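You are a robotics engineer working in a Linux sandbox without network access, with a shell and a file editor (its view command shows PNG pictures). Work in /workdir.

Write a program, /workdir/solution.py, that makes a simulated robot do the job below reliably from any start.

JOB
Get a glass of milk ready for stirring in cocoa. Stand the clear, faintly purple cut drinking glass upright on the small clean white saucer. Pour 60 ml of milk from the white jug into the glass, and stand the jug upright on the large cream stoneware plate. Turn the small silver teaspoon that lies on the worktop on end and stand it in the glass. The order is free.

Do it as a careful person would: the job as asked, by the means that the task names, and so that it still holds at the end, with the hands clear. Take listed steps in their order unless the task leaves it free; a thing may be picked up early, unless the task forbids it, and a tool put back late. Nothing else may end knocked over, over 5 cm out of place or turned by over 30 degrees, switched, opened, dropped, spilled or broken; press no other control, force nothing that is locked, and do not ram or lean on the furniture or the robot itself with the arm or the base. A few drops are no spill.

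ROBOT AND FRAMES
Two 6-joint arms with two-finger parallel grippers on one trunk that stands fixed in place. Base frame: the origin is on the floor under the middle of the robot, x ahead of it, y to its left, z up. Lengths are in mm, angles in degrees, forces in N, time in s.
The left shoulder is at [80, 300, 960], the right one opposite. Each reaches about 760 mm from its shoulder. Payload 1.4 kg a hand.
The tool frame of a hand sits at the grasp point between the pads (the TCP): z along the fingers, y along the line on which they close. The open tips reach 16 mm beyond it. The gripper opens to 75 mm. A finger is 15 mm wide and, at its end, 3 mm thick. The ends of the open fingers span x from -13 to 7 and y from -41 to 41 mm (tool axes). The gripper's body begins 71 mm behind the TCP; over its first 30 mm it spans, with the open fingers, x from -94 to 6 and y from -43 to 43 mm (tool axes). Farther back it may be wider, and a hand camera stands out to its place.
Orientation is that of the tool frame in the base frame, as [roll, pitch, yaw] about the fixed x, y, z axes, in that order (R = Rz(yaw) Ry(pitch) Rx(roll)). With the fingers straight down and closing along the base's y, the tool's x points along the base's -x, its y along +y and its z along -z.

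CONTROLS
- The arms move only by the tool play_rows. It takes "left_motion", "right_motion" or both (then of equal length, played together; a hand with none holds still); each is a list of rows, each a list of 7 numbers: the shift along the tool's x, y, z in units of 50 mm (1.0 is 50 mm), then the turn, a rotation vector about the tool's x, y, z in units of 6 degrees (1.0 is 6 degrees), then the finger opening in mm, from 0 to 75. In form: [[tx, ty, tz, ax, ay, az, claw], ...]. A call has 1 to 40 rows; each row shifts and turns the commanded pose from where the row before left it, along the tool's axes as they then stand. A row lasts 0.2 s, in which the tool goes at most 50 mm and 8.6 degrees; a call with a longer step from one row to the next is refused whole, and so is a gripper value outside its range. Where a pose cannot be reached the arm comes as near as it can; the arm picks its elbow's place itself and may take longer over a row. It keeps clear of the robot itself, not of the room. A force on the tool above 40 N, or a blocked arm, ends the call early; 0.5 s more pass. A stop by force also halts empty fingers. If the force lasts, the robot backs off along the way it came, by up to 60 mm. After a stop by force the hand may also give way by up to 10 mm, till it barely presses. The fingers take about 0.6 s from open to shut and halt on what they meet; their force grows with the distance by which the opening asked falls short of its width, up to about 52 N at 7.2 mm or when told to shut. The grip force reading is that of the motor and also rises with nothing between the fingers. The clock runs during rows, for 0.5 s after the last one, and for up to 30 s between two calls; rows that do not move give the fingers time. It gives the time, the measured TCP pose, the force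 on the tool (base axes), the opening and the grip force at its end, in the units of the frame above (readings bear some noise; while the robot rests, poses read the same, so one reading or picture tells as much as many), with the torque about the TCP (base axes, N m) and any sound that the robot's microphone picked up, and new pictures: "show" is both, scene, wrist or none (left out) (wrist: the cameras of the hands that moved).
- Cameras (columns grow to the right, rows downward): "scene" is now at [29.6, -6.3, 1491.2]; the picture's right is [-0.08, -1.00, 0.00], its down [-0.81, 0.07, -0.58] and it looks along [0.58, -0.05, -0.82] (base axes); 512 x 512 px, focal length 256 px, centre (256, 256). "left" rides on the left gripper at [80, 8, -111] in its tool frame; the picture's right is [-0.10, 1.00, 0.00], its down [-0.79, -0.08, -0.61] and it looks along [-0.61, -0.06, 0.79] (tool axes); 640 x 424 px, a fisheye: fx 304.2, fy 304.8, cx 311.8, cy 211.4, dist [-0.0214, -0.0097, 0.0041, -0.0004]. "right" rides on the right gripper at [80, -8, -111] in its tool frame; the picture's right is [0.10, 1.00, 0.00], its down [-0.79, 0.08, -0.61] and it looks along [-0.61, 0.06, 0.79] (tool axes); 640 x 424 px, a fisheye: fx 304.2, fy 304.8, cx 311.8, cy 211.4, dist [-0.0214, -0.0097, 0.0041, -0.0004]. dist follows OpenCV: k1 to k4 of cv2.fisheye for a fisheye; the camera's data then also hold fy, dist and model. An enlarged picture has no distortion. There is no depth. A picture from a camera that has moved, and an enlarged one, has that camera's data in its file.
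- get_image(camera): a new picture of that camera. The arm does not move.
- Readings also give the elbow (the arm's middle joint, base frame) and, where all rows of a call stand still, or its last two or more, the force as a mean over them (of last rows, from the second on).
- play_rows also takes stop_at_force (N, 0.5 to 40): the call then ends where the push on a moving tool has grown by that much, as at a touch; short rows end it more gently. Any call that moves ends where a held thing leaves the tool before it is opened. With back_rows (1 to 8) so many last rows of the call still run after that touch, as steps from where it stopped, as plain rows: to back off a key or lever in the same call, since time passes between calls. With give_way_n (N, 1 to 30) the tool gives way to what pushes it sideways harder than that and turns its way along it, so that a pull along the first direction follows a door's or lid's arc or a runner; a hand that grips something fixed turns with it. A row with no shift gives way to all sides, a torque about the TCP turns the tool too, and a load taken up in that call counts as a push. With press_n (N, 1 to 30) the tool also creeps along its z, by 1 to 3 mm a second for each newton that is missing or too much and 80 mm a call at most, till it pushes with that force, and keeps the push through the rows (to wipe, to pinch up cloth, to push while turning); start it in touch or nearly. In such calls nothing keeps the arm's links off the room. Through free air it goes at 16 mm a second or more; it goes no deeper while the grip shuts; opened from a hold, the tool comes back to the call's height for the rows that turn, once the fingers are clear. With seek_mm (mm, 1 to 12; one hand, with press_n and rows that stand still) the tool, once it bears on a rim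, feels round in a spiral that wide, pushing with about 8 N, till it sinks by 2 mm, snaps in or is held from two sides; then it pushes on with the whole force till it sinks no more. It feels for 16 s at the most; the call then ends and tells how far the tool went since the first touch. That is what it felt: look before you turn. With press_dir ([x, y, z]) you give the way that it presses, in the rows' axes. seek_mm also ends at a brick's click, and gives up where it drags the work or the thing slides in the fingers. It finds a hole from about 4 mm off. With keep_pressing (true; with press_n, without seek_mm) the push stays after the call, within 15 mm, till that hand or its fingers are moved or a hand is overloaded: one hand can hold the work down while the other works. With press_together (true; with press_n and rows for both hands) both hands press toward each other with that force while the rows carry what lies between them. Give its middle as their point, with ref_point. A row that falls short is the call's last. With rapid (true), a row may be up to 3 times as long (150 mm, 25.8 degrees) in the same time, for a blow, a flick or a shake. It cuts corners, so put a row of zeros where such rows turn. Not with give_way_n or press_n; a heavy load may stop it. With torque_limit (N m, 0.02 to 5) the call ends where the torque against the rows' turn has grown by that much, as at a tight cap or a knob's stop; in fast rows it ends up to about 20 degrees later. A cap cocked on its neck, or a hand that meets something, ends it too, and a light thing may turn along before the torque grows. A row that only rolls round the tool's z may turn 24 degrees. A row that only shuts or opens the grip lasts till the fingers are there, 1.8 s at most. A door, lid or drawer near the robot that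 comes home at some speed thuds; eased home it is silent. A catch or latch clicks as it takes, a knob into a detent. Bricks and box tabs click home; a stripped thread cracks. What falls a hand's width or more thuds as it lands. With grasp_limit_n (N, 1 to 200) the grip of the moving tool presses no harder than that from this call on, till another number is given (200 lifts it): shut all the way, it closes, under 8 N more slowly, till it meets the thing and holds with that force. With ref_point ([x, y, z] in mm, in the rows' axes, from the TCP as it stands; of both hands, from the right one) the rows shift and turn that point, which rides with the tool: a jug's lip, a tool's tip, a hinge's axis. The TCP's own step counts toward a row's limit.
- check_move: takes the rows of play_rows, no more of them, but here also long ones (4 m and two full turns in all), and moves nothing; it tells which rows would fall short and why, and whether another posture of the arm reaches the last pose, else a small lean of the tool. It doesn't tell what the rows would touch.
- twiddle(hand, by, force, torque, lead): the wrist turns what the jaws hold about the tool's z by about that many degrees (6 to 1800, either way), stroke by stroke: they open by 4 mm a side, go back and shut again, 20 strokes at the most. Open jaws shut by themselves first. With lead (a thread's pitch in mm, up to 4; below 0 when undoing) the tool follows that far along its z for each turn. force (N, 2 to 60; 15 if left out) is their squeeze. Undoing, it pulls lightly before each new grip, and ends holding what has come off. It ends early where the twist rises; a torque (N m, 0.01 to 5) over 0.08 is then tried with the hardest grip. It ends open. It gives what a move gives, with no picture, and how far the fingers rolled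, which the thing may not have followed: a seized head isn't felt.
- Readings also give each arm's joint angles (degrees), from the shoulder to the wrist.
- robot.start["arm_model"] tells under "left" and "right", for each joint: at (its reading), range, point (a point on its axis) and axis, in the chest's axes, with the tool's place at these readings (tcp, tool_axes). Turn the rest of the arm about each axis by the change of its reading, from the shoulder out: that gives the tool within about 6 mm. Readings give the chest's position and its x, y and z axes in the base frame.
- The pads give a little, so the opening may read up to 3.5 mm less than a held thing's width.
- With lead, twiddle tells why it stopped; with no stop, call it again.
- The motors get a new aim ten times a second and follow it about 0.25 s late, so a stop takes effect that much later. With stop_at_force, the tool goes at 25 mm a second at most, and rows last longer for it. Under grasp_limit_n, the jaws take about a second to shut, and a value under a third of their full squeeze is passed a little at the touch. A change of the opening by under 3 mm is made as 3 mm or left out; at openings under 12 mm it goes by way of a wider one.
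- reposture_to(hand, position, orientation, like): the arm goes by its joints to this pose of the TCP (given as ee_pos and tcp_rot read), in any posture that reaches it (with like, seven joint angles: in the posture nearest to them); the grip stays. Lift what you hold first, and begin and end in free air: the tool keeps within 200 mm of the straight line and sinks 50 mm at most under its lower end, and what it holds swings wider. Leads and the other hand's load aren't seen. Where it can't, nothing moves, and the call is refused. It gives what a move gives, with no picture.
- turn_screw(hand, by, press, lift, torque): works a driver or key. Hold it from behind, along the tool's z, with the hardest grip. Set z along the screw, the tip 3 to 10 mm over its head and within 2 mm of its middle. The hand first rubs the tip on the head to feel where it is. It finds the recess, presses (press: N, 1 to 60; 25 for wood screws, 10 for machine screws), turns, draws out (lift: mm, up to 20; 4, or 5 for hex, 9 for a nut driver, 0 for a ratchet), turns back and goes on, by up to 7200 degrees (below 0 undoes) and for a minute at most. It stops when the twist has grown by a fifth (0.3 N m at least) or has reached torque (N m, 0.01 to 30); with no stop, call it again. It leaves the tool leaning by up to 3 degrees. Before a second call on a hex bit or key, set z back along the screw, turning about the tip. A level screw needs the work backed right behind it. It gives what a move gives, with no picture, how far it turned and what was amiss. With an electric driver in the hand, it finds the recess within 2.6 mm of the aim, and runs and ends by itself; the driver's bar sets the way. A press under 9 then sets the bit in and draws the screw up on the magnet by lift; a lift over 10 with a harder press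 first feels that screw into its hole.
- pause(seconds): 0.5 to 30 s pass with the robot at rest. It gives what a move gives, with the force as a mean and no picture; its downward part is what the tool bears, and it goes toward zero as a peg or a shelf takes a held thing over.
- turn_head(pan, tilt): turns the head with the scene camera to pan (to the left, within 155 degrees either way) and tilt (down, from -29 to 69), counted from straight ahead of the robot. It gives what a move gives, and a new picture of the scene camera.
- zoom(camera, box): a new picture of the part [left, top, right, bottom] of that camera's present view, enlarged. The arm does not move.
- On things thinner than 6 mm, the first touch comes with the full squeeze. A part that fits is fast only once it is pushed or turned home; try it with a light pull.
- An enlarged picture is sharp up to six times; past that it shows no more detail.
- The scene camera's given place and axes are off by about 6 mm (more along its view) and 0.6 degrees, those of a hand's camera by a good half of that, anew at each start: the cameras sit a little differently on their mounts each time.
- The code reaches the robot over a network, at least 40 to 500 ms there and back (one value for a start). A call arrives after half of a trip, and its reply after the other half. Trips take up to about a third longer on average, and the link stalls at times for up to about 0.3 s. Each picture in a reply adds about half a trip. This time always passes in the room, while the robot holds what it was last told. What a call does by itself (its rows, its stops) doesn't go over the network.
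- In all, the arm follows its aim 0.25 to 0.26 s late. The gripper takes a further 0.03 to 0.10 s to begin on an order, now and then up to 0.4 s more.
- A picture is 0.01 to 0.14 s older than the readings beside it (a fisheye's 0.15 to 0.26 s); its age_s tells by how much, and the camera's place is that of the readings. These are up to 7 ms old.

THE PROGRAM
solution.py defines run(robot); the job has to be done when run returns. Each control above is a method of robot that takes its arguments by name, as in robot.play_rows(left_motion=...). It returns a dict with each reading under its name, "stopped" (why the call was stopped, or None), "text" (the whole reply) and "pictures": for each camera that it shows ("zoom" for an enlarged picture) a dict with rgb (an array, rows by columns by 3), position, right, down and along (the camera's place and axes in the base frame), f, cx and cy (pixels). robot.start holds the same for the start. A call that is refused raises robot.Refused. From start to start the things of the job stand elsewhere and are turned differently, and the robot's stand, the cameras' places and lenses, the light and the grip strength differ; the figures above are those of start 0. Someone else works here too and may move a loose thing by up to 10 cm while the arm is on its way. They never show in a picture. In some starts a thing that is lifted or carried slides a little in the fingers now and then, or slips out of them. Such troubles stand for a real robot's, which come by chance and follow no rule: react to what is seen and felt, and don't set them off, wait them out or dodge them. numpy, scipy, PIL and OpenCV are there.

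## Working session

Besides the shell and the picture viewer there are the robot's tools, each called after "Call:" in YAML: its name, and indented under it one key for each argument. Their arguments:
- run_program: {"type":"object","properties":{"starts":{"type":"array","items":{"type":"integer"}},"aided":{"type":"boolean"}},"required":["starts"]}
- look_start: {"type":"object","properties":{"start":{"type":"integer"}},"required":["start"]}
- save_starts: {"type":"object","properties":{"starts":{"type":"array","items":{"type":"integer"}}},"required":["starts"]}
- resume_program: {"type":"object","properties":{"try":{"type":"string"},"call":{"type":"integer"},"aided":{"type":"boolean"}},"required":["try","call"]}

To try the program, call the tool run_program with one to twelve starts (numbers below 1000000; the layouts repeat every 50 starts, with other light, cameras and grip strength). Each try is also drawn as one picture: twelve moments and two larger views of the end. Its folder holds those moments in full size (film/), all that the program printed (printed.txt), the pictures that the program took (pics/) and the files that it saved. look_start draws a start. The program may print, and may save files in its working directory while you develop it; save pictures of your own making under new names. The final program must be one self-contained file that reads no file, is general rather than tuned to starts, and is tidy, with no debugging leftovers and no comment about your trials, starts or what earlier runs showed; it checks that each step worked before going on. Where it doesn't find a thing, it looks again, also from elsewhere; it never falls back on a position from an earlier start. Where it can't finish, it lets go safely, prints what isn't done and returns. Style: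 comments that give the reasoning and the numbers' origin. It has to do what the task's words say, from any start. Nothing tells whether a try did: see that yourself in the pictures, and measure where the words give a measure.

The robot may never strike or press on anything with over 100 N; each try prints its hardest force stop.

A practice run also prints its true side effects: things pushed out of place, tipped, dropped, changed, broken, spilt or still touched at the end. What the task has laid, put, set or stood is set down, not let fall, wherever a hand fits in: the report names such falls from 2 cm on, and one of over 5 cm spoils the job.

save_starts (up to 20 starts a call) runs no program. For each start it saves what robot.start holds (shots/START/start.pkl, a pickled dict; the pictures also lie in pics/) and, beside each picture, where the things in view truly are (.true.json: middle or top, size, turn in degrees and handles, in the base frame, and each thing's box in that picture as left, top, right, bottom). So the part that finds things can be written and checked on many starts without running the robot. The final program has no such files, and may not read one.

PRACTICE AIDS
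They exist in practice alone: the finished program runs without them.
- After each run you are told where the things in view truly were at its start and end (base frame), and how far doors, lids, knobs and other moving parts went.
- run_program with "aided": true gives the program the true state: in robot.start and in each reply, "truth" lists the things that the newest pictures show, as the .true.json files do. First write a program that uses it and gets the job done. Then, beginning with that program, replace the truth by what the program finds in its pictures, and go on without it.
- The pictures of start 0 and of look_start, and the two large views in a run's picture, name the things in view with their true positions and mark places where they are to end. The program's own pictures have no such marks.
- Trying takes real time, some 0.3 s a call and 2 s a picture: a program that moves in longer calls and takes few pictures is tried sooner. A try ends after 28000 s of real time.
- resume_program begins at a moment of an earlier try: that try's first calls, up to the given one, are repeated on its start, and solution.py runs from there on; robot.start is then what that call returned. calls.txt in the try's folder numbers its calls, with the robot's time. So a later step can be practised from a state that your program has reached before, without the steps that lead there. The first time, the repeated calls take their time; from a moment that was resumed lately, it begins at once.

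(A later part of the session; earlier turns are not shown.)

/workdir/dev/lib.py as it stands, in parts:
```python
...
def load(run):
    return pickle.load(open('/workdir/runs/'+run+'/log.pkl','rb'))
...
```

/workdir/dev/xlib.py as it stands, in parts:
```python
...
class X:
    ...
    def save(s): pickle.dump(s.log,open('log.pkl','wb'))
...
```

```bash
cd /workdir; cat src/d_things.py; cat dev/tp.py; cat dev/tail.py; cat dev/mk.sh
```

```text
# ------------------------------------------------------------------------------------------------
# The things and how they look
# ------------------------------------------------------------------------------------------------
# Shapes were measured in side views. A thing's place is the middle of its foot; the spoon's lies
# under its bowl. Yaw points to the jug's spout, and along the spoon toward its bowl.

GLASS_WALL = np.array([(31.5, 0), (36.3, 6), (36.7, 12), (37.3, 30), (36.3, 50), (35.3, 70), (34, 90),
                       (33, 100), (32.5, 110)])                                 # radius, height
GLASS_FLOOR, GLASS_HEIGHT = 8.0, 110.0
JUG_WALL = np.array([(27.5, 0), (31, 9), (34, 18), (36.8, 30), (37.4, 38), (36, 46), (33.3, 58), (30, 72),
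                     (29, 85), (30.5, 100)])
JUG_LIP = np.array([37.0, 0.0, 100.0])
JUG_HANDLE = np.array([(-39, 0, 87.5), (-49, 0, 88.5), (-62.5, 0, 84), (-71, 0, 73.5), (-72.5, 0, 63),
                       (-67.5, 0, 50.5), (-57, 0, 38), (-47.5, 0, 31)])             # the tube's middle
SPOON_EDGE = np.array([(-118, 3.5, 2), (-112, 5.3, 2), (-95, 5, 3.5), (-70, 4, 8), (-45, 2.8, 12.5),
                       (-27, 2.8, 13), (-21, 6, 11), (-15, 11.5, 10), (-5, 14.3, 9), (5, 13.7, 8.5),
                       (14, 10, 8), (19, 5.5, 7.5), (21, 0, 7.5)])              # along, across, height
SAUCER_RADIUS, SAUCER_RIM = 64.5, 19.0
PLATE_RADIUS, PLATE_RIM = 139.5, 23.0
Dish = collections.namedtuple("Dish", "radii heights")                          # of its upper side
DISHES = {"saucer": Dish((36, 47, SAUCER_RADIUS), (6, 14, SAUCER_RIM)),
          "plate": Dish((88, 100, PLATE_RADIUS), (8, 17, PLATE_RIM))}


def ring(radius, height, count):
    angles = np.linspace(0, 2 * np.pi, count, endpoint=False)
    return np.stack([radius * np.cos(angles), radius * np.sin(angles), np.full(count, float(height))], 1)


def along_curve(corners, count):
    """Evenly spread points of a polygon line, with its directions there."""
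    run = np.r_[0, np.cumsum(np.linalg.norm(np.diff(corners, axis=0), axis=1))]
    marks = np.linspace(0, run[-1], 2 * count + 1)
    points = np.stack([np.interp(marks, run, column) for column in corners.T], 1)
    return points[1::2], unit(points[2::2] - points[:-1:2])


def circle_edges(radius, height, count):
    points = ring(radius, height, count)
    return np.stack([points, unit(np.cross(UP, points))], 1)


def wall_edges(wall, eye, count):
    """Where rays from the eye graze a turned wall, and the directions of that outline."""
    points, slopes = along_curve(wall, count)
    radius, height, flare = points[:, 0], points[:, 1], slopes[:, 0] / slopes[:, 1]
    cosine = (radius - flare * (height - eye[2])) / max(math.hypot(eye[0], eye[1]), 1.0)
    edges = []
    for side in (1, -1):
        angle = math.atan2(eye[1], eye[0]) + side * np.arccos(np.clip(cosine, -1, 1))
        place = np.stack([radius * np.cos(angle), radius * np.sin(angle), height], 1)
        normal = np.stack([np.cos(angle), np.sin(angle), -flare], 1)
        edges.append(np.stack([place, unit(np.cross(normal, place - eye))], 1)[np.abs(cosine) < 1])
    return np.concatenate(edges)


def unhidden(edges, wall, eye):
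    """The edges that a turned solid does not hide from the eye."""
    points = edges[:, None, 0] + unit(eye - edges[:, None, 0]) * np.arange(4.0, 130, 6)[:, None]
    inside = np.hypot(points[..., 0], points[..., 1]) < np.interp(points[..., 2], wall[:, 1], wall[:, 0] - 1, 0, 0)
    return edges[~inside.any(1)]


def facing(wall, eye, heights, angles):
    """Points on the side of a turned wall that faces the eye."""
    return np.array([level(azimuth_of(eye) + angle) * np.interp(height, wall[:, 1], wall[:, 0]) + UP * height
                     for height in heights for angle in angles])


# A look holds, in the thing's own frame and for an eye in that frame: its edges (point and
# direction), points where the picture is plain, points where it is busy, and further edges that show
# only at some yaws. Without 'turned', it holds only what looks alike at any yaw.

Look = collections.namedtuple("Look", "edges plain busy further", defaults=(np.zeros((0, 3)), np.zeros((0, 2, 3))))


def glass_look(eye, turned):
    edges = [wall_edges(GLASS_WALL, eye, 20), circle_edges(30.3, GLASS_HEIGHT - 1, 32),
             unhidden(circle_edges(32.3, 1, 32), GLASS_WALL + [0.5, 0], eye)]
    beside = facing(GLASS_WALL + [12, 0], eye, range(0, 46, 15), (-90, 90))
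    before = facing(GLASS_WALL + [11, 0], eye, [0], range(-60, 61, 30))
    plain = np.concatenate([beside, before])
    # A low eye sees what stands far behind, not the worktop. Milk hides the cut pattern low down.
    return Look(np.concatenate(edges), plain[plain[:, 2] < 0.3 * eye[2] - 15],
                facing(GLASS_WALL, eye, range(45, 106, 10), range(-60, 61, 20)))


def jug_look(eye, turned):
    rim = circle_edges(28.3, 99, 32)
    wall = np.concatenate([wall_edges(JUG_WALL, eye, 22), unhidden(circle_edges(28.5, 1, 24), JUG_WALL, eye)])
    plain = facing(JUG_WALL, eye, range(30, 80, 12), range(-50, 51, 20))
    if not turned:
        return Look(np.concatenate([wall, rim]), plain)
    middle, directions = along_curve(JUG_HANDLE, 16)
    across = 4.7 * unit(np.cross(directions, middle - eye))
    handle = np.concatenate([np.stack([middle + side * across, directions], 1) for side in (1, -1)])
    spout = [np.stack(along_curve(np.array([(23, 19.5 * side, 99), (31, 10 * side, 99.5), (37, 2 * side, 100)]), 4), 1)
             for side in (1, -1)]
    return Look(np.concatenate([wall, rim[rim[:, 0, 0] < 23], *spout]),
                plain[plain[:, 0] > -1.3 * np.abs(plain[:, 1])],        # not under the handle or its shadow
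                further=unhidden(handle, JUG_WALL, eye))


def spoon_look(eye, turned):
    bowl = np.concatenate([ring(5, 7, 5), ring(11, 8, 9)])
    if not turned:
        return Look(circle_edges(16, 9, 24), ring(30, 0, 16), bowl)
    # The bowl counts double, as any straight edge passes for the handle.
    sides = [np.stack(along_curve(part * [1, side, 1], 21), 1)
             for part in (SPOON_EDGE[:6], SPOON_EDGE[5:]) for side in (1, -1)]
    around = [(along, side * (14 if along < -35 else 26), 0) for along in range(-120, 30, 12) for side in (1, -1)]
    return Look(np.concatenate(sides), np.array(around + [(-130, 0, 0), (32, 0, 0)], float), bowl)


def saucer_look(eye, turned):
    return Look(circle_edges(SAUCER_RADIUS, SAUCER_RIM, 64), ring(47, 14, 24))


def plate_look(eye, turned):
    return Look(circle_edges(PLATE_RADIUS, PLATE_RIM, 96), ring(118, 19, 32))


LOOKS = {"glass": glass_look, "jug": jug_look, "spoon": spoon_look, "saucer": saucer_look,
         "plate": plate_look}


def edge_field(rgb, blur):
    """For each pixel: its edge's direction (as a doubled angle, so without sign) and edginess, 0 to 1.

    Slopes are taken of the logarithm, which leaves brightness and colour cast out. A slope of
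    2.5 % a pixel, some three times the grain, counts half.
    """
    image = cv2.GaussianBlur(np.log(rgb.astype(np.float32) + 25), (0, 0), 0.7)
    dx, dy = (cv2.Sobel(image, -1, *order, scale=1 / 8) for order in ((1, 0), (0, 1)))
    tensor = np.stack([(dx * dx - dy * dy).mean(2), (2 * dx * dy).mean(2), (dx * dx + dy * dy).mean(2)], 2)
    tensor = cv2.GaussianBlur(tensor, (0, 0), blur)
    return tensor / (tensor[..., 2:] + 0.025 ** 2)


def relative_colours(view):
    """The logarithm of each pixel's colour over the view's usual one, which is the worktop's."""
    colours = cv2.GaussianBlur(np.log(view.rgb.astype(np.float32) + 25), (0, 0), 1.5)
    return colours - np.median(colours[view.clear > 0][::7], axis=0)


def tint(colours):
    return np.linalg.norm(colours - colours.mean(-1, keepdims=True), axis=-1)


class Finder:
    """Finds a thing in a view by laying its outline on the picture's edges."""

    def __init__(self, view, name, around):
        self.view, self.look, self.has_yaw = view, LOOKS[name], name in ("jug", "spoon")
        scale = np.clip(view.focal[0] / np.linalg.norm(around - view.eye), 0.7, 2.5)      # pixels a mm
        clear = cv2.erode(view.clear, np.ones((5, 5), np.uint8)).astype(np.float32)[..., None]
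        self.coarse, self.fine = (np.concatenate([edge_field(view.rgb, size) * clear, clear], 2)
                                  for size in (1.6 * scale, 0.5))
        self.fine[..., :2] = cv2.GaussianBlur(self.fine[..., :2].copy(), (0, 0), max(0.8, 0.8 * scale))

    def scores(self, field, frame, shifts, turned=True):
        """How well the thing fits the picture, up to about 1, at the frame moved by each shift."""
        outline, plain, busy, further = self.look(apply(inverse(frame), self.view.eye), turned)
        edges = np.concatenate([outline, further])
        points = apply(frame, np.concatenate([edges[:, 0], plain, busy]))
        count = len(edges)
        way = self.view.pixels(apply(frame, edges[:, 0] + edges[:, 1])) - self.view.pixels(points[:count])
        length, way = np.linalg.norm(way, axis=1), unit(way)        # an edge counts as long as it shows
        wanted = -length[:, None] * np.stack([way[:, 0] ** 2 - way[:, 1] ** 2, 2 * way[:, 0] * way[:, 1]], 1)
        values = sample(field, self.view.pixels(points + shifts[:, None]))
        fit, flat, rough = np.split(values, [count, count + len(plain)], axis=1)
        # What is out of sight does not count against a place, as long as 60 % of the outline shows.
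        # Further edges count by how much better they fit than chance, lest a yaw win by hiding them.
        main = np.arange(count) < len(outline)
        shown = np.maximum(fit[..., 3] @ (length * main), 0.6 * length @ main + 1e-9)
        score = ((fit[..., :2] * wanted).sum((1, 2)) - 0.2 * fit[..., 3] @ (length * ~main)) / shown
        if len(busy):
            score *= np.minimum(rough[..., 2].sum(1) / np.maximum(rough[..., 3].sum(1), 0.6 * len(busy)) / 0.7, 1)
        return score - 0.75 * np.maximum(flat[..., 2].sum(1) / (flat[..., 3].sum(1) + 1e-3) - 0.15, 0)

    def candidates(self, low, high, height, count):
        """The likeliest places between two corners, on a 4 mm grid, whatever the yaw."""
        shifts = grid(22, 4)
        places, scores = [], []
        for x, y in itertools.product(*(np.arange(low[k] + 22, high[k] + 22, 48) for k in (0, 1))):
            places.append(shifts + [x, y, height])
            scores.append(self.scores(self.coarse, pose(np.eye(3), [x, y, height]), shifts, False))
        places, scores = np.concatenate(places), np.concatenate(scores)
        found = []
        for _ in range(count):
            found.append(places[scores.argmax()])
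            scores[np.linalg.norm(places - found[-1], axis=1) < 14] = -9
        return found

    def refine(self, frame, yaws=(0,), normal=UP):
        """Score and frame of the best fit near a frame: turned by these yaws, shifted across the normal."""
        across = level(azimuth_of(normal) + 90)
        stages = [(self.coarse, 8, 2.0, yaws), (self.fine, 4, 1.0, np.arange(-6, 7, 2)),
                  (self.fine, 1.5, 0.3, np.arange(-2, 2.1, 0.5))]
        for field, reach, step, yaws in stages:
            shifts = grid(reach, step) @ np.array([across, np.cross(across, normal), normal])
            frames = [frame @ pose(rz(yaw), 0) for yaw in (yaws if self.has_yaw else [0])]
            scores = np.array([self.scores(field, each, shifts) for each in frames])
            best = np.unravel_index(scores.argmax(), scores.shape)
            frame = moved(frames[best[0]], shifts[best[1]])
        return float(scores.max()), frame

    def shown(self, frame):
        """The share of the thing's outline that nothing hides in this frame."""
        edges = self.look(apply(inverse(frame), self.view.eye), True).edges
        return np.mean(sample(self.view.clear, self.view.pixels(apply(frame, edges[:, 0]))) > 0)

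    def doubt(self, frame, colours):
        """What speaks against a fit. The job's things are all but grey, and their plain parts all alike."""
        edges, plain, *_ = self.look(apply(inverse(frame), self.view.eye), True)
        pixels = [self.view.pixels(apply(frame, points)) for points in (edges[:, 0], plain)]
        outline, flat = (sample(colours, each)[sample(self.view.clear, each) > 0] for each in pixels)
        if not len(outline) or not len(flat):
            return 1.0
        unseen = 1 - min(len(outline) / len(edges), len(flat) / len(plain))
        return (2 * max(0.0, tint(outline).mean() - 0.12) + 0.3 * unseen
                + np.interp(flat.std(0).mean(), [0.12, 0.18], [0, 0.22]))

    def search(self, low, high, height, count):
        """The fits at the likeliest places between two corners."""
        fits = [self.refine(pose(np.eye(3), place), range(0, 360, 6))
                for place in self.candidates(low, high, height, count)]
        colours = relative_colours(self.view)
        return [(score - self.doubt(frame, colours), frame) for score, frame in fits]


def grid(reach, step):
    marks = np.arange(-reach, reach + step / 2, step)
    return np.array([(x, y, 0.0) for x in marks for y in marks])
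# offline planning test on the known layouts
from lib import *
import json,os
def layout(i):
    t={x['name']:x for x in json.load(open(f'/workdir/shots/{i}/pics/000_scene.true.json'))['things']}
    s=pickle.load(open(f'/workdir/shots/{i}/start.pkl','rb')); T={}
    for k,n in dict(glass='drinking glass',saucer='saucer',jug='milk jug',plate='large stoneware plate',spoon='teaspoon').items():
        c=np.array(t[n]['centre'][:2]+[900.]); y=t[n]['yaw'] if k in('jug','spoon') else 0
        if k=='jug': c=c-20*level(y); y=wrap(y+180)
        if k=='spoon': c=c+49*level(y)
        T[k]=pose(rz(y),c)
    return s,T
def clutter(p):
    C=[]
    for (x,y),r,h in (((175,562),45,130),((212,740),100,60),((167,110),50,60),((195,-60),45,130),((-50,900),30,50),((-50,980),30,50),((225,-265),100,100)):
        for d in grid(r,12):
            if np.hypot(d[0],d[1])<=r: C.append((p[0]+x+d[0],p[1]+y+d[1],900+h,8))
    for y in range(170,520,12): C.append((p[0]+268,p[1]+y,1040,8))
    return np.array(C,float)
def desc(m,R):
    F=R.things[m.name];b=np.array([60,300*SIDE[m.hand],0]);t0=F@m.grip;t1=m.target@m.grip
    f=lambda t:'%d/%d'%(wrap(azimuth_of(t[:3,2])-azimuth_of(t[:3,3]-b)),np.degrees(np.arcsin(-t[2,2])))
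    return '%s%s[%.1f %s>%s @%d,%d]'%(m.name[0],m.hand[0].upper(),m.cost,f(t0),f(t1),*m.target[:2,3])
def sim(i,rng=None):
    s,T=layout(i);R=Room();R.things=T;R.edge=T['plate'][0,3]-150+4;C=clutter(T['plate'][:3,3])
    if rng is not None:
        for _ in range(100):
            n=rng.choice(list(T)); old=T[n]; T[n]=moved(old,rng.uniform(50,100)*level(rng.uniform(0,360)))@pose(rz(rng.uniform(-30,30)*(n in('jug','spoon'))),0)
            R.clutter=C; e=R.edge; R.edge-=20+20*(n=='plate')
            ok=Planner({},R).spots(n,[T[n]],50)[0][0]<9; R.edge=e
            if ok: break
            T[n]=old
        o='%s>%d,%d '%(n,*T[n][:2,3])
    else: o=''
    R.set_clutter(C)
    P=Planner({h:Arm(h,s) for h in SIDE},R);poured=False;t=time.time()
    for a in P.arms.values():
        g=np.random.default_rng(i);a.offset=g.normal(0,1,6)*[.3,.3,.3,3,2.5,3];t0=pose(aim(0,90),[420,a.read_base[1],TOP]);q=joints_for(a.read_base,t0);a.base=t0[:3,3]-tool_at(np.zeros(3),q+a.misreading(q))[:3,3]
    J=Job.__new__(Job); J.plan=P; J.room=R; J.milk=0; J.dry_pours=0; out=[o]
    def mv(m,*a):
        out.append(desc(m,R)+('P' if m.name=='jug' and m.target[2,3]>TOP else '')); R.things[m.name]=m.target if m.name!='glass' else pose(np.eye(3),m.target[:3,3])
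    def sp(m): out.append(desc(m,R)+'t%.0f'%(90-np.degrees(np.arcsin(-m.grip[2,2])))); R.spoon_in_glass=True; del R.things['spoon']
    def po(p,m):
        out.append('POUR[%.1f g%.1f w%d]'%(p.cost,P.pouring_grip_cost(R.things['jug']),azimuth_of(p.watch[:3,2]))); J.milk=60; R.things['jug']=m.target; J.held=m; R.things['jug']=J.onto_dish().target
    J.shift=J.put_on=mv; J.stand_spoon=sp; J.pour=po
    for step in range(10):
        if not J.undone(): return ' '.join(out)+' OK %.0fs'%(time.time()-t)
        try: J.step()
        except Trouble as e: return ' '.join(out)+' FAIL '+str(e)
    return ' '.join(out)+' LOOP'
if __name__=='__main__':
    a,b=int(sys.argv[1]),int(sys.argv[2])
    for i in range(a,b): print(i,sim(i%40,np.random.default_rng(i) if i>=40 else None),flush=True)


# ---- development only
import pickle as _pickle, time as _time
np.set_printoptions(precision=1, suppress=True, linewidth=170)
NAMES = dict(glass='drinking glass', saucer='saucer', jug='milk jug', plate='large stoneware plate', spoon='teaspoon')
class _Log:
    def __init__(s, robot):
        s._r = robot; s.start = robot.start; s.Refused = robot.Refused; s.log = [('start', {}, robot.start)]; s.truth = {}; s.see(robot.start); s.t = 0
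    def see(s, r):
        for t in r.get('truth') or []: s.truth[t['name']] = t
        s.t = r.get('t', getattr(s, 't', 0))
    def __getattr__(s, name):
        def call(**k):
            if len(s.log) > 600: raise SystemExit('dev abort')
            t0 = _time.time(); r = getattr(s._r, name)(**k); s.see(r); k = dict(k, real=_time.time() - t0)
            s.log.append((name, k, {a: b for a, b in r.items() if a not in ('pictures', 'arm_model')}))
            if r.get('stopped'): _out('STOP', r['stopped'])
            if 'reach' in r.get('text', ''): _out('TEXT', r['text'][:150])
            return r
        return call
NOTES = []; _F = open('notes.txt', 'w')
def _out(*a): print(len(LOG.log) - 1, 't%.0f' % LOG.t, *a, file=_F, flush=True)
def true_frame(name):
    t = LOG.truth.get(NAMES[name])
    if not t: return None
    c = np.array(t['centre'][:2] + [t['foot_top_z'][0]], float); y = t['yaw']
    if name == 'jug': c = c - 20 * level(y); y = wrap(y + 180)
    if name == 'spoon': c = c + 49 * level(y)
    return c, y, t['tilt']
def NOTE(kind, *a, **k):
    if kind in ('find', 'confirm'):
        name, score, F = a; t = true_frame(name); e = ''
        if t: e = 'err %s %s' % (F[:3, 3] - t[0], '%.0f' % wrap(azimuth_of(F[:3, 0]) - t[1]) if name in ('jug', 'spoon') else '') + (' TILT %d' % t[2] if t[2] > 3 else '')
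        _out(kind, name, '%.2f' % score, F[:3, 3].round(), e, 'moved %s rival %.2f' % (F[:2, 3] - k['was'][:2, 3], k['rival']) if k else '')
        if k: k = dict(view=dict(k['view'].__dict__), was=k['was'], truth=t)
    elif kind in ('at grip', 'at set'): _out(kind, a[0], a[1], a[2][:3, 3] - a[3][:3, 3], '%.1f' % gap(a[2], a[3])[1], 'w', LOG.log[-1][2].get(a[1] + '_grip_width'))
    elif kind == 'held':
        t = true_frame(a[0]) if LOG.truth else None
        if t: _out(kind, a[0], t[0] - a[1][:3, 3], 'tilt', t[2])
    elif kind == 'wall': a = (a[0], a[1].astype(np.uint8), *a[2:]); _out(kind, a[0], *a[2:])
    elif kind != 'view': _out(kind, *a)
    NOTES.append((len(LOG.log) - 1, kind, a, k))
def _wrap(name):
    f = getattr(Job, name)
    def g(self, *a, **k):
        m = next((x for x in a if isinstance(x, Move)), None)
        _out('==', name, *([m.name, m.hand, '%.1f' % m.cost, m.target[:3, 3].round()] if m else []))
        return f(self, *a, **k)
    setattr(Job, name, g)
for _n in ('shift', 'stand_spoon', 'pour', 'recover', 'look_around'): _wrap(_n)
_wv = Job.whole_view
def _whole(self, *a):
    v = _wv(self, *a); NOTE('view', view=dict(v.__dict__, clear=v.clear.copy()), truth={n: true_frame(n) for n in NAMES}); return v
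Job.whole_view = _whole
_cal = calibrate
def calibrate(body, *a):
    _cal(body, *a); NOTES.append((len(LOG.log) - 1, 'cal', (), {h: (m.offset, m.bend, m.mount, m.base) for h, m in body.arms.items()}))
    _out('cal', *[(m.offset, m.base) for m in body.arms.values()])
_run = run
def run(robot):
    global LOG
    LOG = _Log(robot); t0 = _time.time()
    try: _run(LOG)
    finally:
        _out('end real %.0f cpu %.0f' % (_time.time() - t0, _time.process_time()))
        _pickle.dump((LOG.log, NOTES), open('log.pkl', 'wb'))
#!/bin/bash
cd /workdir; cat src/[a-z]_*.py "$@" dev/tail.py > solution.py; python -m pyflakes solution.py 2>/dev/null || python -m py_compile solution.py; wc -l solution.py
```

```bash
cd /workdir; ls runs | tail -14; cat runs/030_start49/calls.txt | cut -c1-220 | sed -n 40,100p; cat runs/030_start49/printed.txt; ls runs/030_start49 runs/030_start49/*/ | head -80
```

```text
028_start8
029_start52
030_start100
030_start40
030_start41
030_start42
030_start43
030_start44
030_start45
030_start46
030_start47
030_start48
030_start49
030_start57
40 108.3 s play_rows
41 109.3 s play_rows
42 110.8 s play_rows
43 113.4 s play_rows
44 117.6 s play_rows
45 118.3 s reposture_to
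46 118.4 s zoom
47 118.5 s zoom
48 118.6 s zoom
49 135.4 s play_rows
50 136.2 s play_rows
51 136.9 s play_rows
52 140.7 s play_rows
53 140.7 s get_image
54 142.9 s play_rows
55 142.9 s get_image
56 144.4 s play_rows
57 146.0 s play_rows
58 147.6 s play_rows
59 147.7 s get_image
60 149.3 s play_rows
61 150.9 s play_rows
62 152.0 s play_rows
63 152.8 s play_rows
64 153.5 s play_rows
65 153.6 s zoom
66 153.9 s get_image
67 154.0 s zoom
68 156.0 s play_rows
69 158.0 s play_rows
70 160.7 s play_rows
71 162.3 s play_rows
72 163.8 s play_rows
73 165.0 s play_rows
74 165.7 s play_rows
75 166.5 s play_rows
76 167.2 s play_rows
77 168.0 s play_rows
78 168.7 s play_rows
79 169.5 s play_rows
80 170.2 s play_rows
81 171.0 s play_rows
82 172.2 s play_rows
83 173.1 s play_rows
84 175.1 s play_rows
85 177.7 s play_rows
86 181.4 s play_rows
87 182.2 s reposture_to
88 186.5 s play_rows
89 187.3 s reposture_to
90 187.4 s zoom
91 187.4 s zoom
92 187.6 s zoom
93 202.1 s play_rows
94 208.4 s play_rows
95 215.0 s play_rows
96 222.7 s play_rows
97 222.8 s zoom
98 222.9 s zoom
99 223.0 s zoom
100 237.5 s play_rows
Trouble: the jug has slid in the fingers
Trouble: the jug is not to be seen
Trouble: the jug is not to be seen
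Trouble: the jug is not to be seen
Trouble: the jug is not to be seen
Trouble: the jug is not to be seen
Trouble: the jug is not to be seen
Trouble: the jug is not to be seen
Not done: the glass is not on the saucer; the glass holds 0 ml of milk; the jug is not on the plate; the spoon is not in the glass
runs/030_start49:
calls.txt
film
film.png
pics
printed.txt
solution.py

runs/030_start49/film/:
00_0s.png
01_21s.png
02_46s.png
03_77s.png
04_104s.png
05_135s.png
06_161s.png
07_202s.png
08_251s.png
09_293s.png
10_361s.png
11_429s.png

runs/030_start49/pics/:
000_left.json
000_left.png
000_right.json
000_right.png
000_scene.json
000_scene.png
005_scene.json
005_scene.png
007_zoom.json
007_zoom.png
008_zoom.json
008_zoom.png
009_zoom.json
009_zoom.png
010_zoom.json
010_zoom.png
011_zoom.json
011_zoom.png
012_zoom.json
012_zoom.png
013_left.json
013_left.png
013_right.json
013_right.png
015_left.json
015_left.png
015_right.json
015_right.png
016_left.json
016_left.png
016_right.json
016_right.png
018_left.json
018_left.png
018_right.json
018_right.png
019_left.json
019_left.png
019_right.json
019_right.png
021_left.json
021_left.png
021_right.json
021_right.png
022_left.json
022_left.png
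022_right.json
022_right.png
024_left.json
024_left.png
024_right.json
024_right.png
026_left.json
026_left.png
026_right.json
026_right.png
027_left.json
```

View /workdir/runs/030_start49/film/06_161s.png

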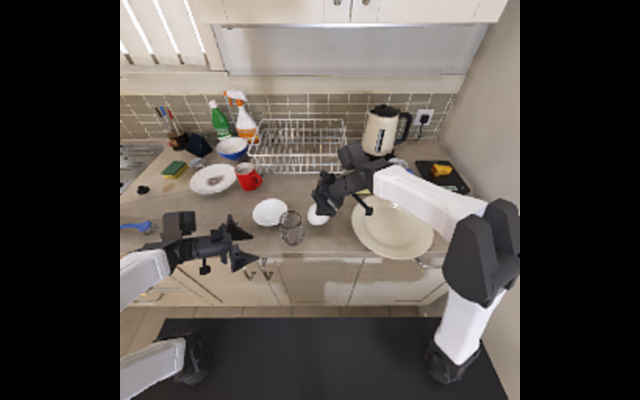

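```bash
cd /workdir; cat dev/res.py; cat src/b_robot.py; ls runs/030_start49/pics | grep png | tr '\n' ' '
```

```text
_init0 = Job.__init__
def _init1(self, robot):
    robot.start = dict(robot.start, pictures=robot.get_image(camera='scene')['pictures'])
    _init0(self, robot); self.milk = 60.0
Job.__init__ = _init1


# ------------------------------------------------------------------------------------------------
# Cameras
# ------------------------------------------------------------------------------------------------

def camera_pose(picture):
    left, _, right = np.linalg.svd(np.array([picture[k] for k in ("right", "down", "along")]).T)
    return pose(left @ right, picture["position"])


def gripper_hulls(opening):
    """Corners (tool frame) of the gripper's body and fingers, a little oversize."""
    hulls = [np.array(list(itertools.product((-94, 7), (-46, 46), (-64, -108))), float)]
    for side in (1, -1):
        corners = [(x, y, 19) for x in (-8, 6) for y in (-2, 5)]
        corners += [(x, y, z) for x in (-20, 7) for y, z in ((27, -40), (30, -66), (-10, -66))]
        corners += [(x, y, z) for x, z in ((-19, 0), (-64, -66)) for y in (-2, 6)]      # the fin
        hulls.append((np.array(corners) + [0, opening / 2, 0]) * [1, side, 1])
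    return hulls


class View:
    """A picture, the true pose of its camera, and which of its pixels show the room."""

    def __init__(self, picture, camera):
        self.rgb = picture["rgb"]
        self.camera = camera
        self.eye = camera[:3, 3]
        self.focal = np.array([picture["f"], picture.get("fy", picture["f"])])
        self.centre = np.array([picture["cx"], picture["cy"]]) - 0.5    # pixel middles are whole
        self.fisheye = picture.get("dist") if picture.get("model") == "fisheye" else None
        self.size = np.array(self.rgb.shape[1::-1])
        self.clear = np.ones(self.rgb.shape[:2], np.uint8)
        if self.fisheye is not None:        # the lens's image circle ends 60 degrees off its axis
            rows, columns = np.indices(self.clear.shape)
            self.clear[np.hypot(columns - self.centre[0], rows - self.centre[1]) > self.focal[0]] = 0

    def pixels(self, points):
        """Where points of the room lie in the picture."""
        local = (points - self.eye) @ self.camera[:3, :3]
        if self.fisheye is None:
            flat = local[..., :2] / np.maximum(local[..., 2:], 1e-3)
        else:
            radius = np.maximum(np.hypot(local[..., 0], local[..., 1]), 1e-9)
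            angle = np.minimum(np.arctan2(radius, local[..., 2]), 1.5)
            bent = angle * np.polyval([*self.fisheye[::-1], 1.0], angle * angle)
            flat = local[..., :2] * (bent / radius)[..., None]
        return np.clip(flat * self.focal + self.centre, -9999, 9999)

    def hide(self, points):
        """Leave out what lies behind the convex hull of these points."""
        cv2.fillConvexPoly(self.clear, cv2.convexHull(np.round(self.pixels(points)).astype(np.int32)), 0)


def sample(image, pixels):
    """The image's values between pixels, for any array of pixel places; 0 outside it."""
    flat = pixels.reshape(-1, 2).astype(np.float32)
    padded = np.pad(flat, ((0, 1024 - len(flat) % 1024), (0, 0))).reshape(-1, 1024, 2)
    values = cv2.remap(image, padded, None, cv2.INTER_LINEAR)
    return values.reshape(-1, *image.shape[2:])[:len(flat)].reshape(pixels.shape[:-1] + image.shape[2:])


# ------------------------------------------------------------------------------------------------
# Moving soft arms accurately
# ------------------------------------------------------------------------------------------------
# Measured on these arms: the motors yield by COMPLIANCE, stick within FRICTION of their aim, and the
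# links beyond the encoders bend by about BEND. Commands lead the wanted pose by these amounts.

COMPLIANCE = np.degrees(1 / np.array([80.0, 80, 80, 10, 10, 10]))      # degrees per N m
FRICTION = np.array([0.2, 0.45, 0.5, 0.4, 0.35, 0.3])                   # degrees
BEND = np.array([0.0, 0.06, 0.06, 0.12, 0.87, 0.0])                     # degrees per N m
OPEN = 75.0


def read_pose(reply, hand):
    return pose(Rotation.from_euler("xyz", reply[hand + "_tcp_rot"], degrees=True).as_matrix(),
                reply[hand + "_ee_pos"])


class Arm:
    """What is known of one arm. All poses but 'command' are true ones, not the motors' readings."""

    def __init__(self, hand, reply):
        self.hand = hand
        self.read_base = np.array([60.0, 300.0 * SIDE[hand], 960.0])
        self.base = self.read_base          # the next four come from the calibration
        self.offset = np.zeros(6)           # true minus read joint angles
        self.bend = BEND
        self.mount = np.eye(4)              # the hand camera's true pose in its given one
        self.load, self.load_at = 0.0, np.zeros(3)      # N, and where it hangs in the tool frame
        self.opening = OPEN
        self.restart(reply)

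    def restart(self, reply):
        """Take the present pose as the commanded one, as it about is after a stop."""
        self.command = read_pose(reply, self.hand)
        self.goal = self.tool(reply)
        self.trim = np.zeros(6)             # what settling has added to the joints' commands
        self.heading = np.zeros(6)          # the way that each joint last turned, -1 to 1

    def misreading(self, q):
        """True minus read joint angles in this posture."""
        own, per_newton = gravity_torques(q, self.load_at)
        return self.offset + self.bend * (own + self.load * per_newton)

    def joints(self, reply):
        q = joints_for(self.read_base, read_pose(reply, self.hand))
        return q + self.misreading(q)

    def tool(self, reply):
        return tool_at(self.base, self.joints(reply))

    def camera(self, reply, picture):
        given = inverse(read_pose(reply, self.hand)) @ camera_pose(picture)
        return self.tool(reply) @ given @ self.mount

    def leeway(self, tools):
        """Degrees that the tightest joint has left at these tool poses; negative out of reach."""
        q = joints_for(self.base, np.asarray(tools)) - self.offset
        left = np.minimum(q - LOWEST, HIGHEST - q)
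        left[..., 2] = np.interp(left[..., 2], [-4, 3, 33], [-4, 3, 20])    # the elbow's last ones give little reach
        return left.min(-1)

    def by_joints(self, start, end, mm=35.0, degrees=7.0):
        """Poses on the way on which all joints turn evenly from start (left out) to end."""
        first, last = joints_for(self.base, start), joints_for(self.base, end)
        count = 4
        while True:
            way = [tool_at(self.base, first + (last - first) * k / count) for k in range(count + 1)]
            excess = (np.max([gap(a, b) for a, b in zip(way, way[1:])], axis=0) / [mm, degrees]).max()
            if excess <= 1:
                return way[1:]
            count = math.ceil(count * excess)

    def command_for(self, goal):
        """The pose to command so that the tool goes on from its last goal to this one."""
        q, last = joints_for(self.base, goal), joints_for(self.base, self.goal)
        self.goal = goal
        self.heading = np.clip(self.heading + (q - last) / 0.3, -1, 1)
        self.trim = self.trim * math.exp(-np.abs(q - last).max() / 25)      # it holds only nearby
        sag = COMPLIANCE * self.load * gravity_torques(q, self.load_at)[1]
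        q = q - self.misreading(q) - sag + FRICTION * self.heading + self.trim
        if self.load > 1:
            # On a nearly straight arm the joints' friction reads as 40 N and stops the move. Keeping
            # the elbow bent by 30 degrees costs 5 mm of reach at the most.
            q += max(0.0, 30 - q[2]) * np.array([0, -0.49, 1, -0.51, 0, 0])
        return tool_at(self.read_base, q)

    def rows(self, way):
        """Rows for play_rows that lead the tool through these poses."""
        rows = []
        for goal in way:
            command = self.command_for(goal)
            # The elbow of a stretched arm races for a small step, and a load then sets the arm swinging.
            elbow = joints_for(self.read_base, np.array([self.command, command]))[:, 2]
            least = np.ptp(elbow) / 2.5 if self.load > 1 and elbow.min() < 50 else 1
            for step in straight(self.command, command, 48, 8.4, least):            # a row's limits
                change = inverse(self.command) @ step
                rows.append([*(change[:3, 3] / 50), *(turn_vector(change[:3, :3]) / 6), self.opening])
                self.command = step
        return [[float(value) for value in row] for row in rows]


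class Body:
    """The robot: moves in true poses, and pictures with true camera poses."""

    def __init__(self, robot):
        self.robot = robot
        self.reply = robot.start
        self.arms = {hand: Arm(hand, robot.start) for hand in SIDE}
        self.head_error = np.eye(4)         # the scene camera's true pose in its given one
        self.head_picture = robot.start["pictures"]["scene"]

    def tool(self, hand):
        return self.arms[hand].tool(self.reply)

    def width(self, hand):
        return self.reply[hand + "_grip_width"]

    def play(self, ways, **options):
        """Lead one hand or both through their lists of poses."""
        rows = {hand: self.arms[hand].rows(way) for hand, way in ways.items()}
        length = max(map(len, rows.values()))
        for hand, own in rows.items():
            own += [[0.0] * 6 + [float(self.arms[hand].opening)]] * (length - len(own))
        for first in range(0, length, 40):
            self.reply = self.robot.play_rows(
                **{hand + "_motion": own[first:first + 40] for hand, own in rows.items()}, **options)
            if self.reply["stopped"]:
                for hand in ways:
                    self.arms[hand].restart(self.reply)
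                raise Trouble("the move was stopped: " + self.reply["stopped"])
        for hand in ways:
            arm = self.arms[hand]
            shift, angle = gap(self.tool(hand), arm.goal)
            if shift > 12 or angle > 3: NOTE('off', hand, '%.0f %.1f' % (shift, angle))
            if self.astray(hand) and arm.load > 1:          # it may only be swinging
                self.reply = self.robot.pause(seconds=2)
            if self.astray(hand):
                arm.command = arm.command_for(self.tool(hand))
                raise Trouble(f"the {hand} arm has not followed")

    def astray(self, hand):
        """Whether the tool is farther from its goal than sag and friction explain.

        An arm that cannot follow is not stopped, and takes the next rows from where it has got to.
        """
        shift, angle = gap(self.tool(hand), self.arms[hand].goal)
        return shift > 32 or angle > 7

    def settle(self, hand, within=1.2, rounds=3):
        """Take out what friction and load leave between the tool and its goal."""
        arm = self.arms[hand]
        for _ in range(rounds):
            if gap(self.tool(hand), arm.goal)[0] < within:
                break
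            arm.trim = arm.trim + 0.7 * (joints_for(arm.base, arm.goal) - arm.joints(self.reply))
            self.play({hand: [arm.goal]})

    def resync(self, hand):
        """Rows are relative, so set the commanded pose outright. For a hand in free air."""
        arm = self.arms[hand]
        command = arm.command_for(arm.goal)
        angles = Rotation.from_matrix(command[:3, :3]).as_euler("xyz", degrees=True)
        try:
            self.reply = self.robot.reposture_to(hand=hand, position=command[:3, 3].tolist(),
                                                 orientation=angles.tolist(),
                                                 like=list(self.reply[hand + "_joint angles"]))
            arm.command = command
        except self.robot.Refused:          # nothing has moved; settling takes out what drift there is
            pass

    def hand_picture(self, hand):
        return self.robot.get_image(camera=hand)["pictures"][hand]

    def hand_view(self, hand, picture=None):
        picture = picture or self.hand_picture(hand)
        view = View(picture, self.arms[hand].camera(self.reply, picture))
        for hull in gripper_hulls(self.width(hand)):
            view.hide(apply(self.tool(hand), hull))
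        return view

    def head_view(self, corners, focal):
        """The part of the scene camera's view that holds these points, joined from enlargements."""
        whole = self.head_picture
        camera = camera_pose(whole) @ self.head_error
        pixels = View(whole, camera).pixels(np.asarray(corners, float))
        side = int(512 * whole["f"] / focal)
        low, high = np.clip(pixels.min(0), 0, 512).astype(int), np.clip(pixels.max(0), 0, 512).astype(int)
        extent = np.maximum(high - low, side)
        low = np.clip((low + high - extent) // 2, 0, 512 - extent)
        scale = 512 / side
        joined = {"f": whole["f"] * scale, "cx": (whole["cx"] - low[0]) * scale,
                  "cy": (whole["cy"] - low[1]) * scale,
                  "rgb": np.zeros((*(extent[::-1] * scale).astype(int), 3), np.uint8)}
        counts = np.ceil((extent - 2) / (side - 2)).astype(int)
        for left, top in itertools.product(*(np.linspace(low[k], low[k] + extent[k] - side, counts[k])
                                             .astype(int).tolist() for k in (0, 1))):
            part = self.robot.zoom(camera="scene", box=[left, top, left + side, top + side])
            part = part["pictures"]["zoom"]
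            ratio = joined["f"] / part["f"]
            place = np.array([[ratio, 0, joined["cx"] - 0.5 - ratio * (part["cx"] - 0.5)],
                              [0, ratio, joined["cy"] - 0.5 - ratio * (part["cy"] - 0.5)]])
            cv2.warpAffine(part["rgb"], place, joined["rgb"].shape[1::-1], joined["rgb"],
                           cv2.INTER_CUBIC, cv2.BORDER_TRANSPARENT)
        view = View(joined, camera)
        view.clear[~view.rgb.any(2)] = 0
        for hand in SIDE:
            self.hide_arm(view, hand)
        return view

    def hide_arm(self, view, hand):
        arm = self.arms[hand]
        joints, _, tool = chain(arm.base, arm.joints(self.reply))
        box = np.array(list(itertools.product((-1, 1), repeat=3)))
        for a, b in zip(joints[1:5], [*joints[2:5], apply(tool, [-44, 0, -120])]):
            view.hide(np.concatenate([a + 36 * box, b + 36 * box]))
        view.hide(apply(tool, np.concatenate([[80, 0, -111] + 20 * box, [0, 0, -135] + 12 * box])))
        for hull in gripper_hulls(self.width(hand)):
            view.hide(apply(tool, hull))
000_left.png 000_right.png 000_scene.png 005_scene.png 007_zoom.png 008_zoom.png 009_zoom.png 010_zoom.png 011_zoom.png 012_zoom.png 013_left.png 013_right.png 015_left.png 015_right.png 016_left.png 016_right.png 018_left.png 018_right.png 019_left.png 019_right.png 021_left.png 021_right.png 022_left.png 022_right.png 024_left.png 024_right.png 026_left.png 026_right.png 027_left.png 027_right.png 030_zoom.png 032_zoom.png 033_zoom.png 036_left.png 038_left.png 058_zoom.png 059_zoom.png 060_zoom.png 066_right.png 069_right.png 073_left.png 080_zoom.png 081_left.png 082_zoom.png 108_zoom.png 109_zoom.png 110_zoom.png 111_left.png 111_right.png 113_left.png 113_right.png 114_left.png 114_right.png 117_zoom.png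 118_zoom.png 119_zoom.png 120_left.png 120_right.png 122_left.png 122_right.png 123_left.png 123_right.png 126_zoom.png 127_zoom.png 128_zoom.png 129_left.png 129_right.png 131_left.png 131_right.png 132_left.png 132_right.png 135_zoom.png 136_zoom.png 137_zoom.png 138_left.png 138_right.png 139_left.png 139_right.png 141_left.png 141_right.png 143_zoom.png 144_zoom.png 145_zoom.png 146_left.png 146_right.png 148_left.png 148_right.png 149_left.png 149_right.png 152_zoom.png 153_zoom.png 154_zoom.png 155_left.png 155_right.png 156_left.png 156_right.png 158_left.png 158_right.png 160_zoom.png 161_zoom.png 162_zoom.png 163_left.png 163_right.png 165_left.png 165_right.png 166_left.png 166_right.png 
```

```bash
cd /workdir; cat > solution.py <<'EOF'
import pickle
def run(robot):
    out = {'start': robot.start}
    for cam in ('right', 'left', 'scene'):
        out[cam] = robot.get_image(camera=cam)
        print(cam, [t for t in out[cam].get('truth', []) if 'jug' in t['name']])
    print(out['scene']['text'][:900])
    out['zs'] = robot.zoom(camera='scene', box=[200, 205, 320, 325])
    out['zl'] = robot.zoom(camera='left', box=[200, 0, 520, 320])
    pickle.dump(out, open('diag.pkl', 'wb'))
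EOF
```

```text
(no output)
```

Call:
resume_program:
  try: "030_start49"
  call: 70
  aided: true

```text
start 49: the program ran to its end; ended at 161 s after 5 calls; force stops 0; side effects: milk jug is still touched; picture: runs/032_start49/film.png
truly, at the start (base frame, mm): drinking glass middle [528.0, 419.0, 955.0], turned 170.0 degrees; saucer middle [499.0, 180.0, 910.0], turned -77.0 degrees; milk jug middle [475.0, -18.0, 950.0], turned -99.0 degrees; large stoneware plate middle [444.0, -259.0, 912.0], turned 90.0 degrees; teaspoon middle [396.0, 318.0, 907.0], turned -27.0 degrees; purple glass top [528.0, 419.0, 908.0], turned 170.0 degrees; dish brush middle [430.0, 700.0, 920.0], turned -90.0 degrees
truly, at the end (base frame, mm): drinking glass middle [397.0, 85.0, 955.0], turned 170.0 degrees; saucer middle [499.0, 180.0, 910.0], turned -77.0 degrees; milk jug middle [463.0, -23.0, 964.0], turned -58.0 degrees; large stoneware plate middle [444.0, -259.0, 912.0], turned 90.0 degrees; teaspoon middle [396.0, 318.0, 907.0], turned -27.0 degrees; purple glass top [397.0, 85.0, 908.0], turned 170.0 degrees; notepad middle [647.0, -170.0, 904.0], turned -90.0 degrees; mug middle [655.0, 282.0, 947.0], turned -115.0 degrees; mug middle [675.0, -340.0, 947.0], turned -120.0 degrees; dish rack middle [870.0, 85.0, 963.0], turned -90.0 degrees; side plate middle [692.0, 460.0, 910.0], turned -90.0 degrees
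truly, parts that move: kettle switch turns from 0 (shut) to 14 (open) degrees: 0 at the start, 0 to 0 on the way, 0 at the end; kettle lid turns from 0 (shut) to 82 (open) degrees: -0 at the start, -0 to -0 on the way, -0 at the end
right [{'name': 'milk jug', 'centre': [463.0, -23.0, 964.0], 'size': [115.0, 75.0, 100.0], 'yaw': -58.0, 'tilt': 29, 'foot_top_z': [888.0, 1041.0], 'handles': [[488.0, -72.0, 958.0]]}]
left [{'name': 'milk jug', 'centre': [464.0, -23.0, 964.0], 'size': [115.0, 75.0, 100.0], 'yaw': -58.0, 'tilt': 29, 'foot_top_z': [888.0, 1041.0], 'handles': [[488.0, -72.0, 958.0]]}]
scene [{'name': 'milk jug', 'centre': [463.0, -23.0, 964.0], 'size': [115.0, 75.0, 100.0], 'yaw': -58.0, 'tilt': 29, 'foot_top_z': [888.0, 1041.0], 'handles': [[488.0, -72.0, 958.0]]}]
taken
```

```bash
cd /workdir; cp /tmp/final_v8.py solution.py; ls runs | tail -1; ls runs/031*/pics
```

```text
032_start49ls: cannot access 'runs/031*/pics': No such file or directory
```

```bash
cd /workdir; ls runs/032_start49 runs/032_start49/pics; cat > /tmp/d1.py <<'EOF'
import pickle, numpy as np, cv2
from PIL import Image
d=pickle.load(open('/workdir/runs/032_start49/diag.pkl','rb'))
print(d['scene']['text'][:1200])
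print({k:v for k,v in d['start'].items() if k.startswith('right')})
a=d['right']['pictures']['right']['rgb'];b=d['left']['pictures']['left']['rgb']
c=d['zs']['pictures']['zoom']['rgb'];e=d['zl']['pictures']['zoom']['rgb']
im=np.zeros((424+512,1280,3),np.uint8);im[:424,:640]=a;im[:424,640:]=b;im[424:424+c.shape[0],:c.shape[1]]=c;im[424:424+e.shape[0],640:640+e.shape[1]]=e[:512]
Image.fromarray(im).save('/tmp/d1.png')
EOF
python /tmp/d1.py
```

```text
runs/032_start49:
calls.txt
diag.pkl
film
film.png
pics
printed.txt
solution.py

runs/032_start49/pics:
089_right.json
089_right.png
090_left.json
090_left.png
091_scene.json
091_scene.png
092_zoom.json
092_zoom.png
093_zoom.json
093_zoom.png
taken
{'right_ee_pos': [455.4, -14.7, 1003.3], 'right_tcp_rot': [-179.3, 49.8, -105.9], 'right_contact_force': [-2.8, 0.6, -2.3], 'right_torque': [-0.11, -0.03, -0.09], 'right_grip_width': 59.5, 'right_gripper_force': 44.7, 'right_joint angles': [27.5, 20.8, 0.0, 84.2, 35.4, 56.9, -34.1], 'right_elbow': [161.0, -247.1, 1206.8], "right joints allow a turn about the tool's z of": [150.0, -80.0]}
```

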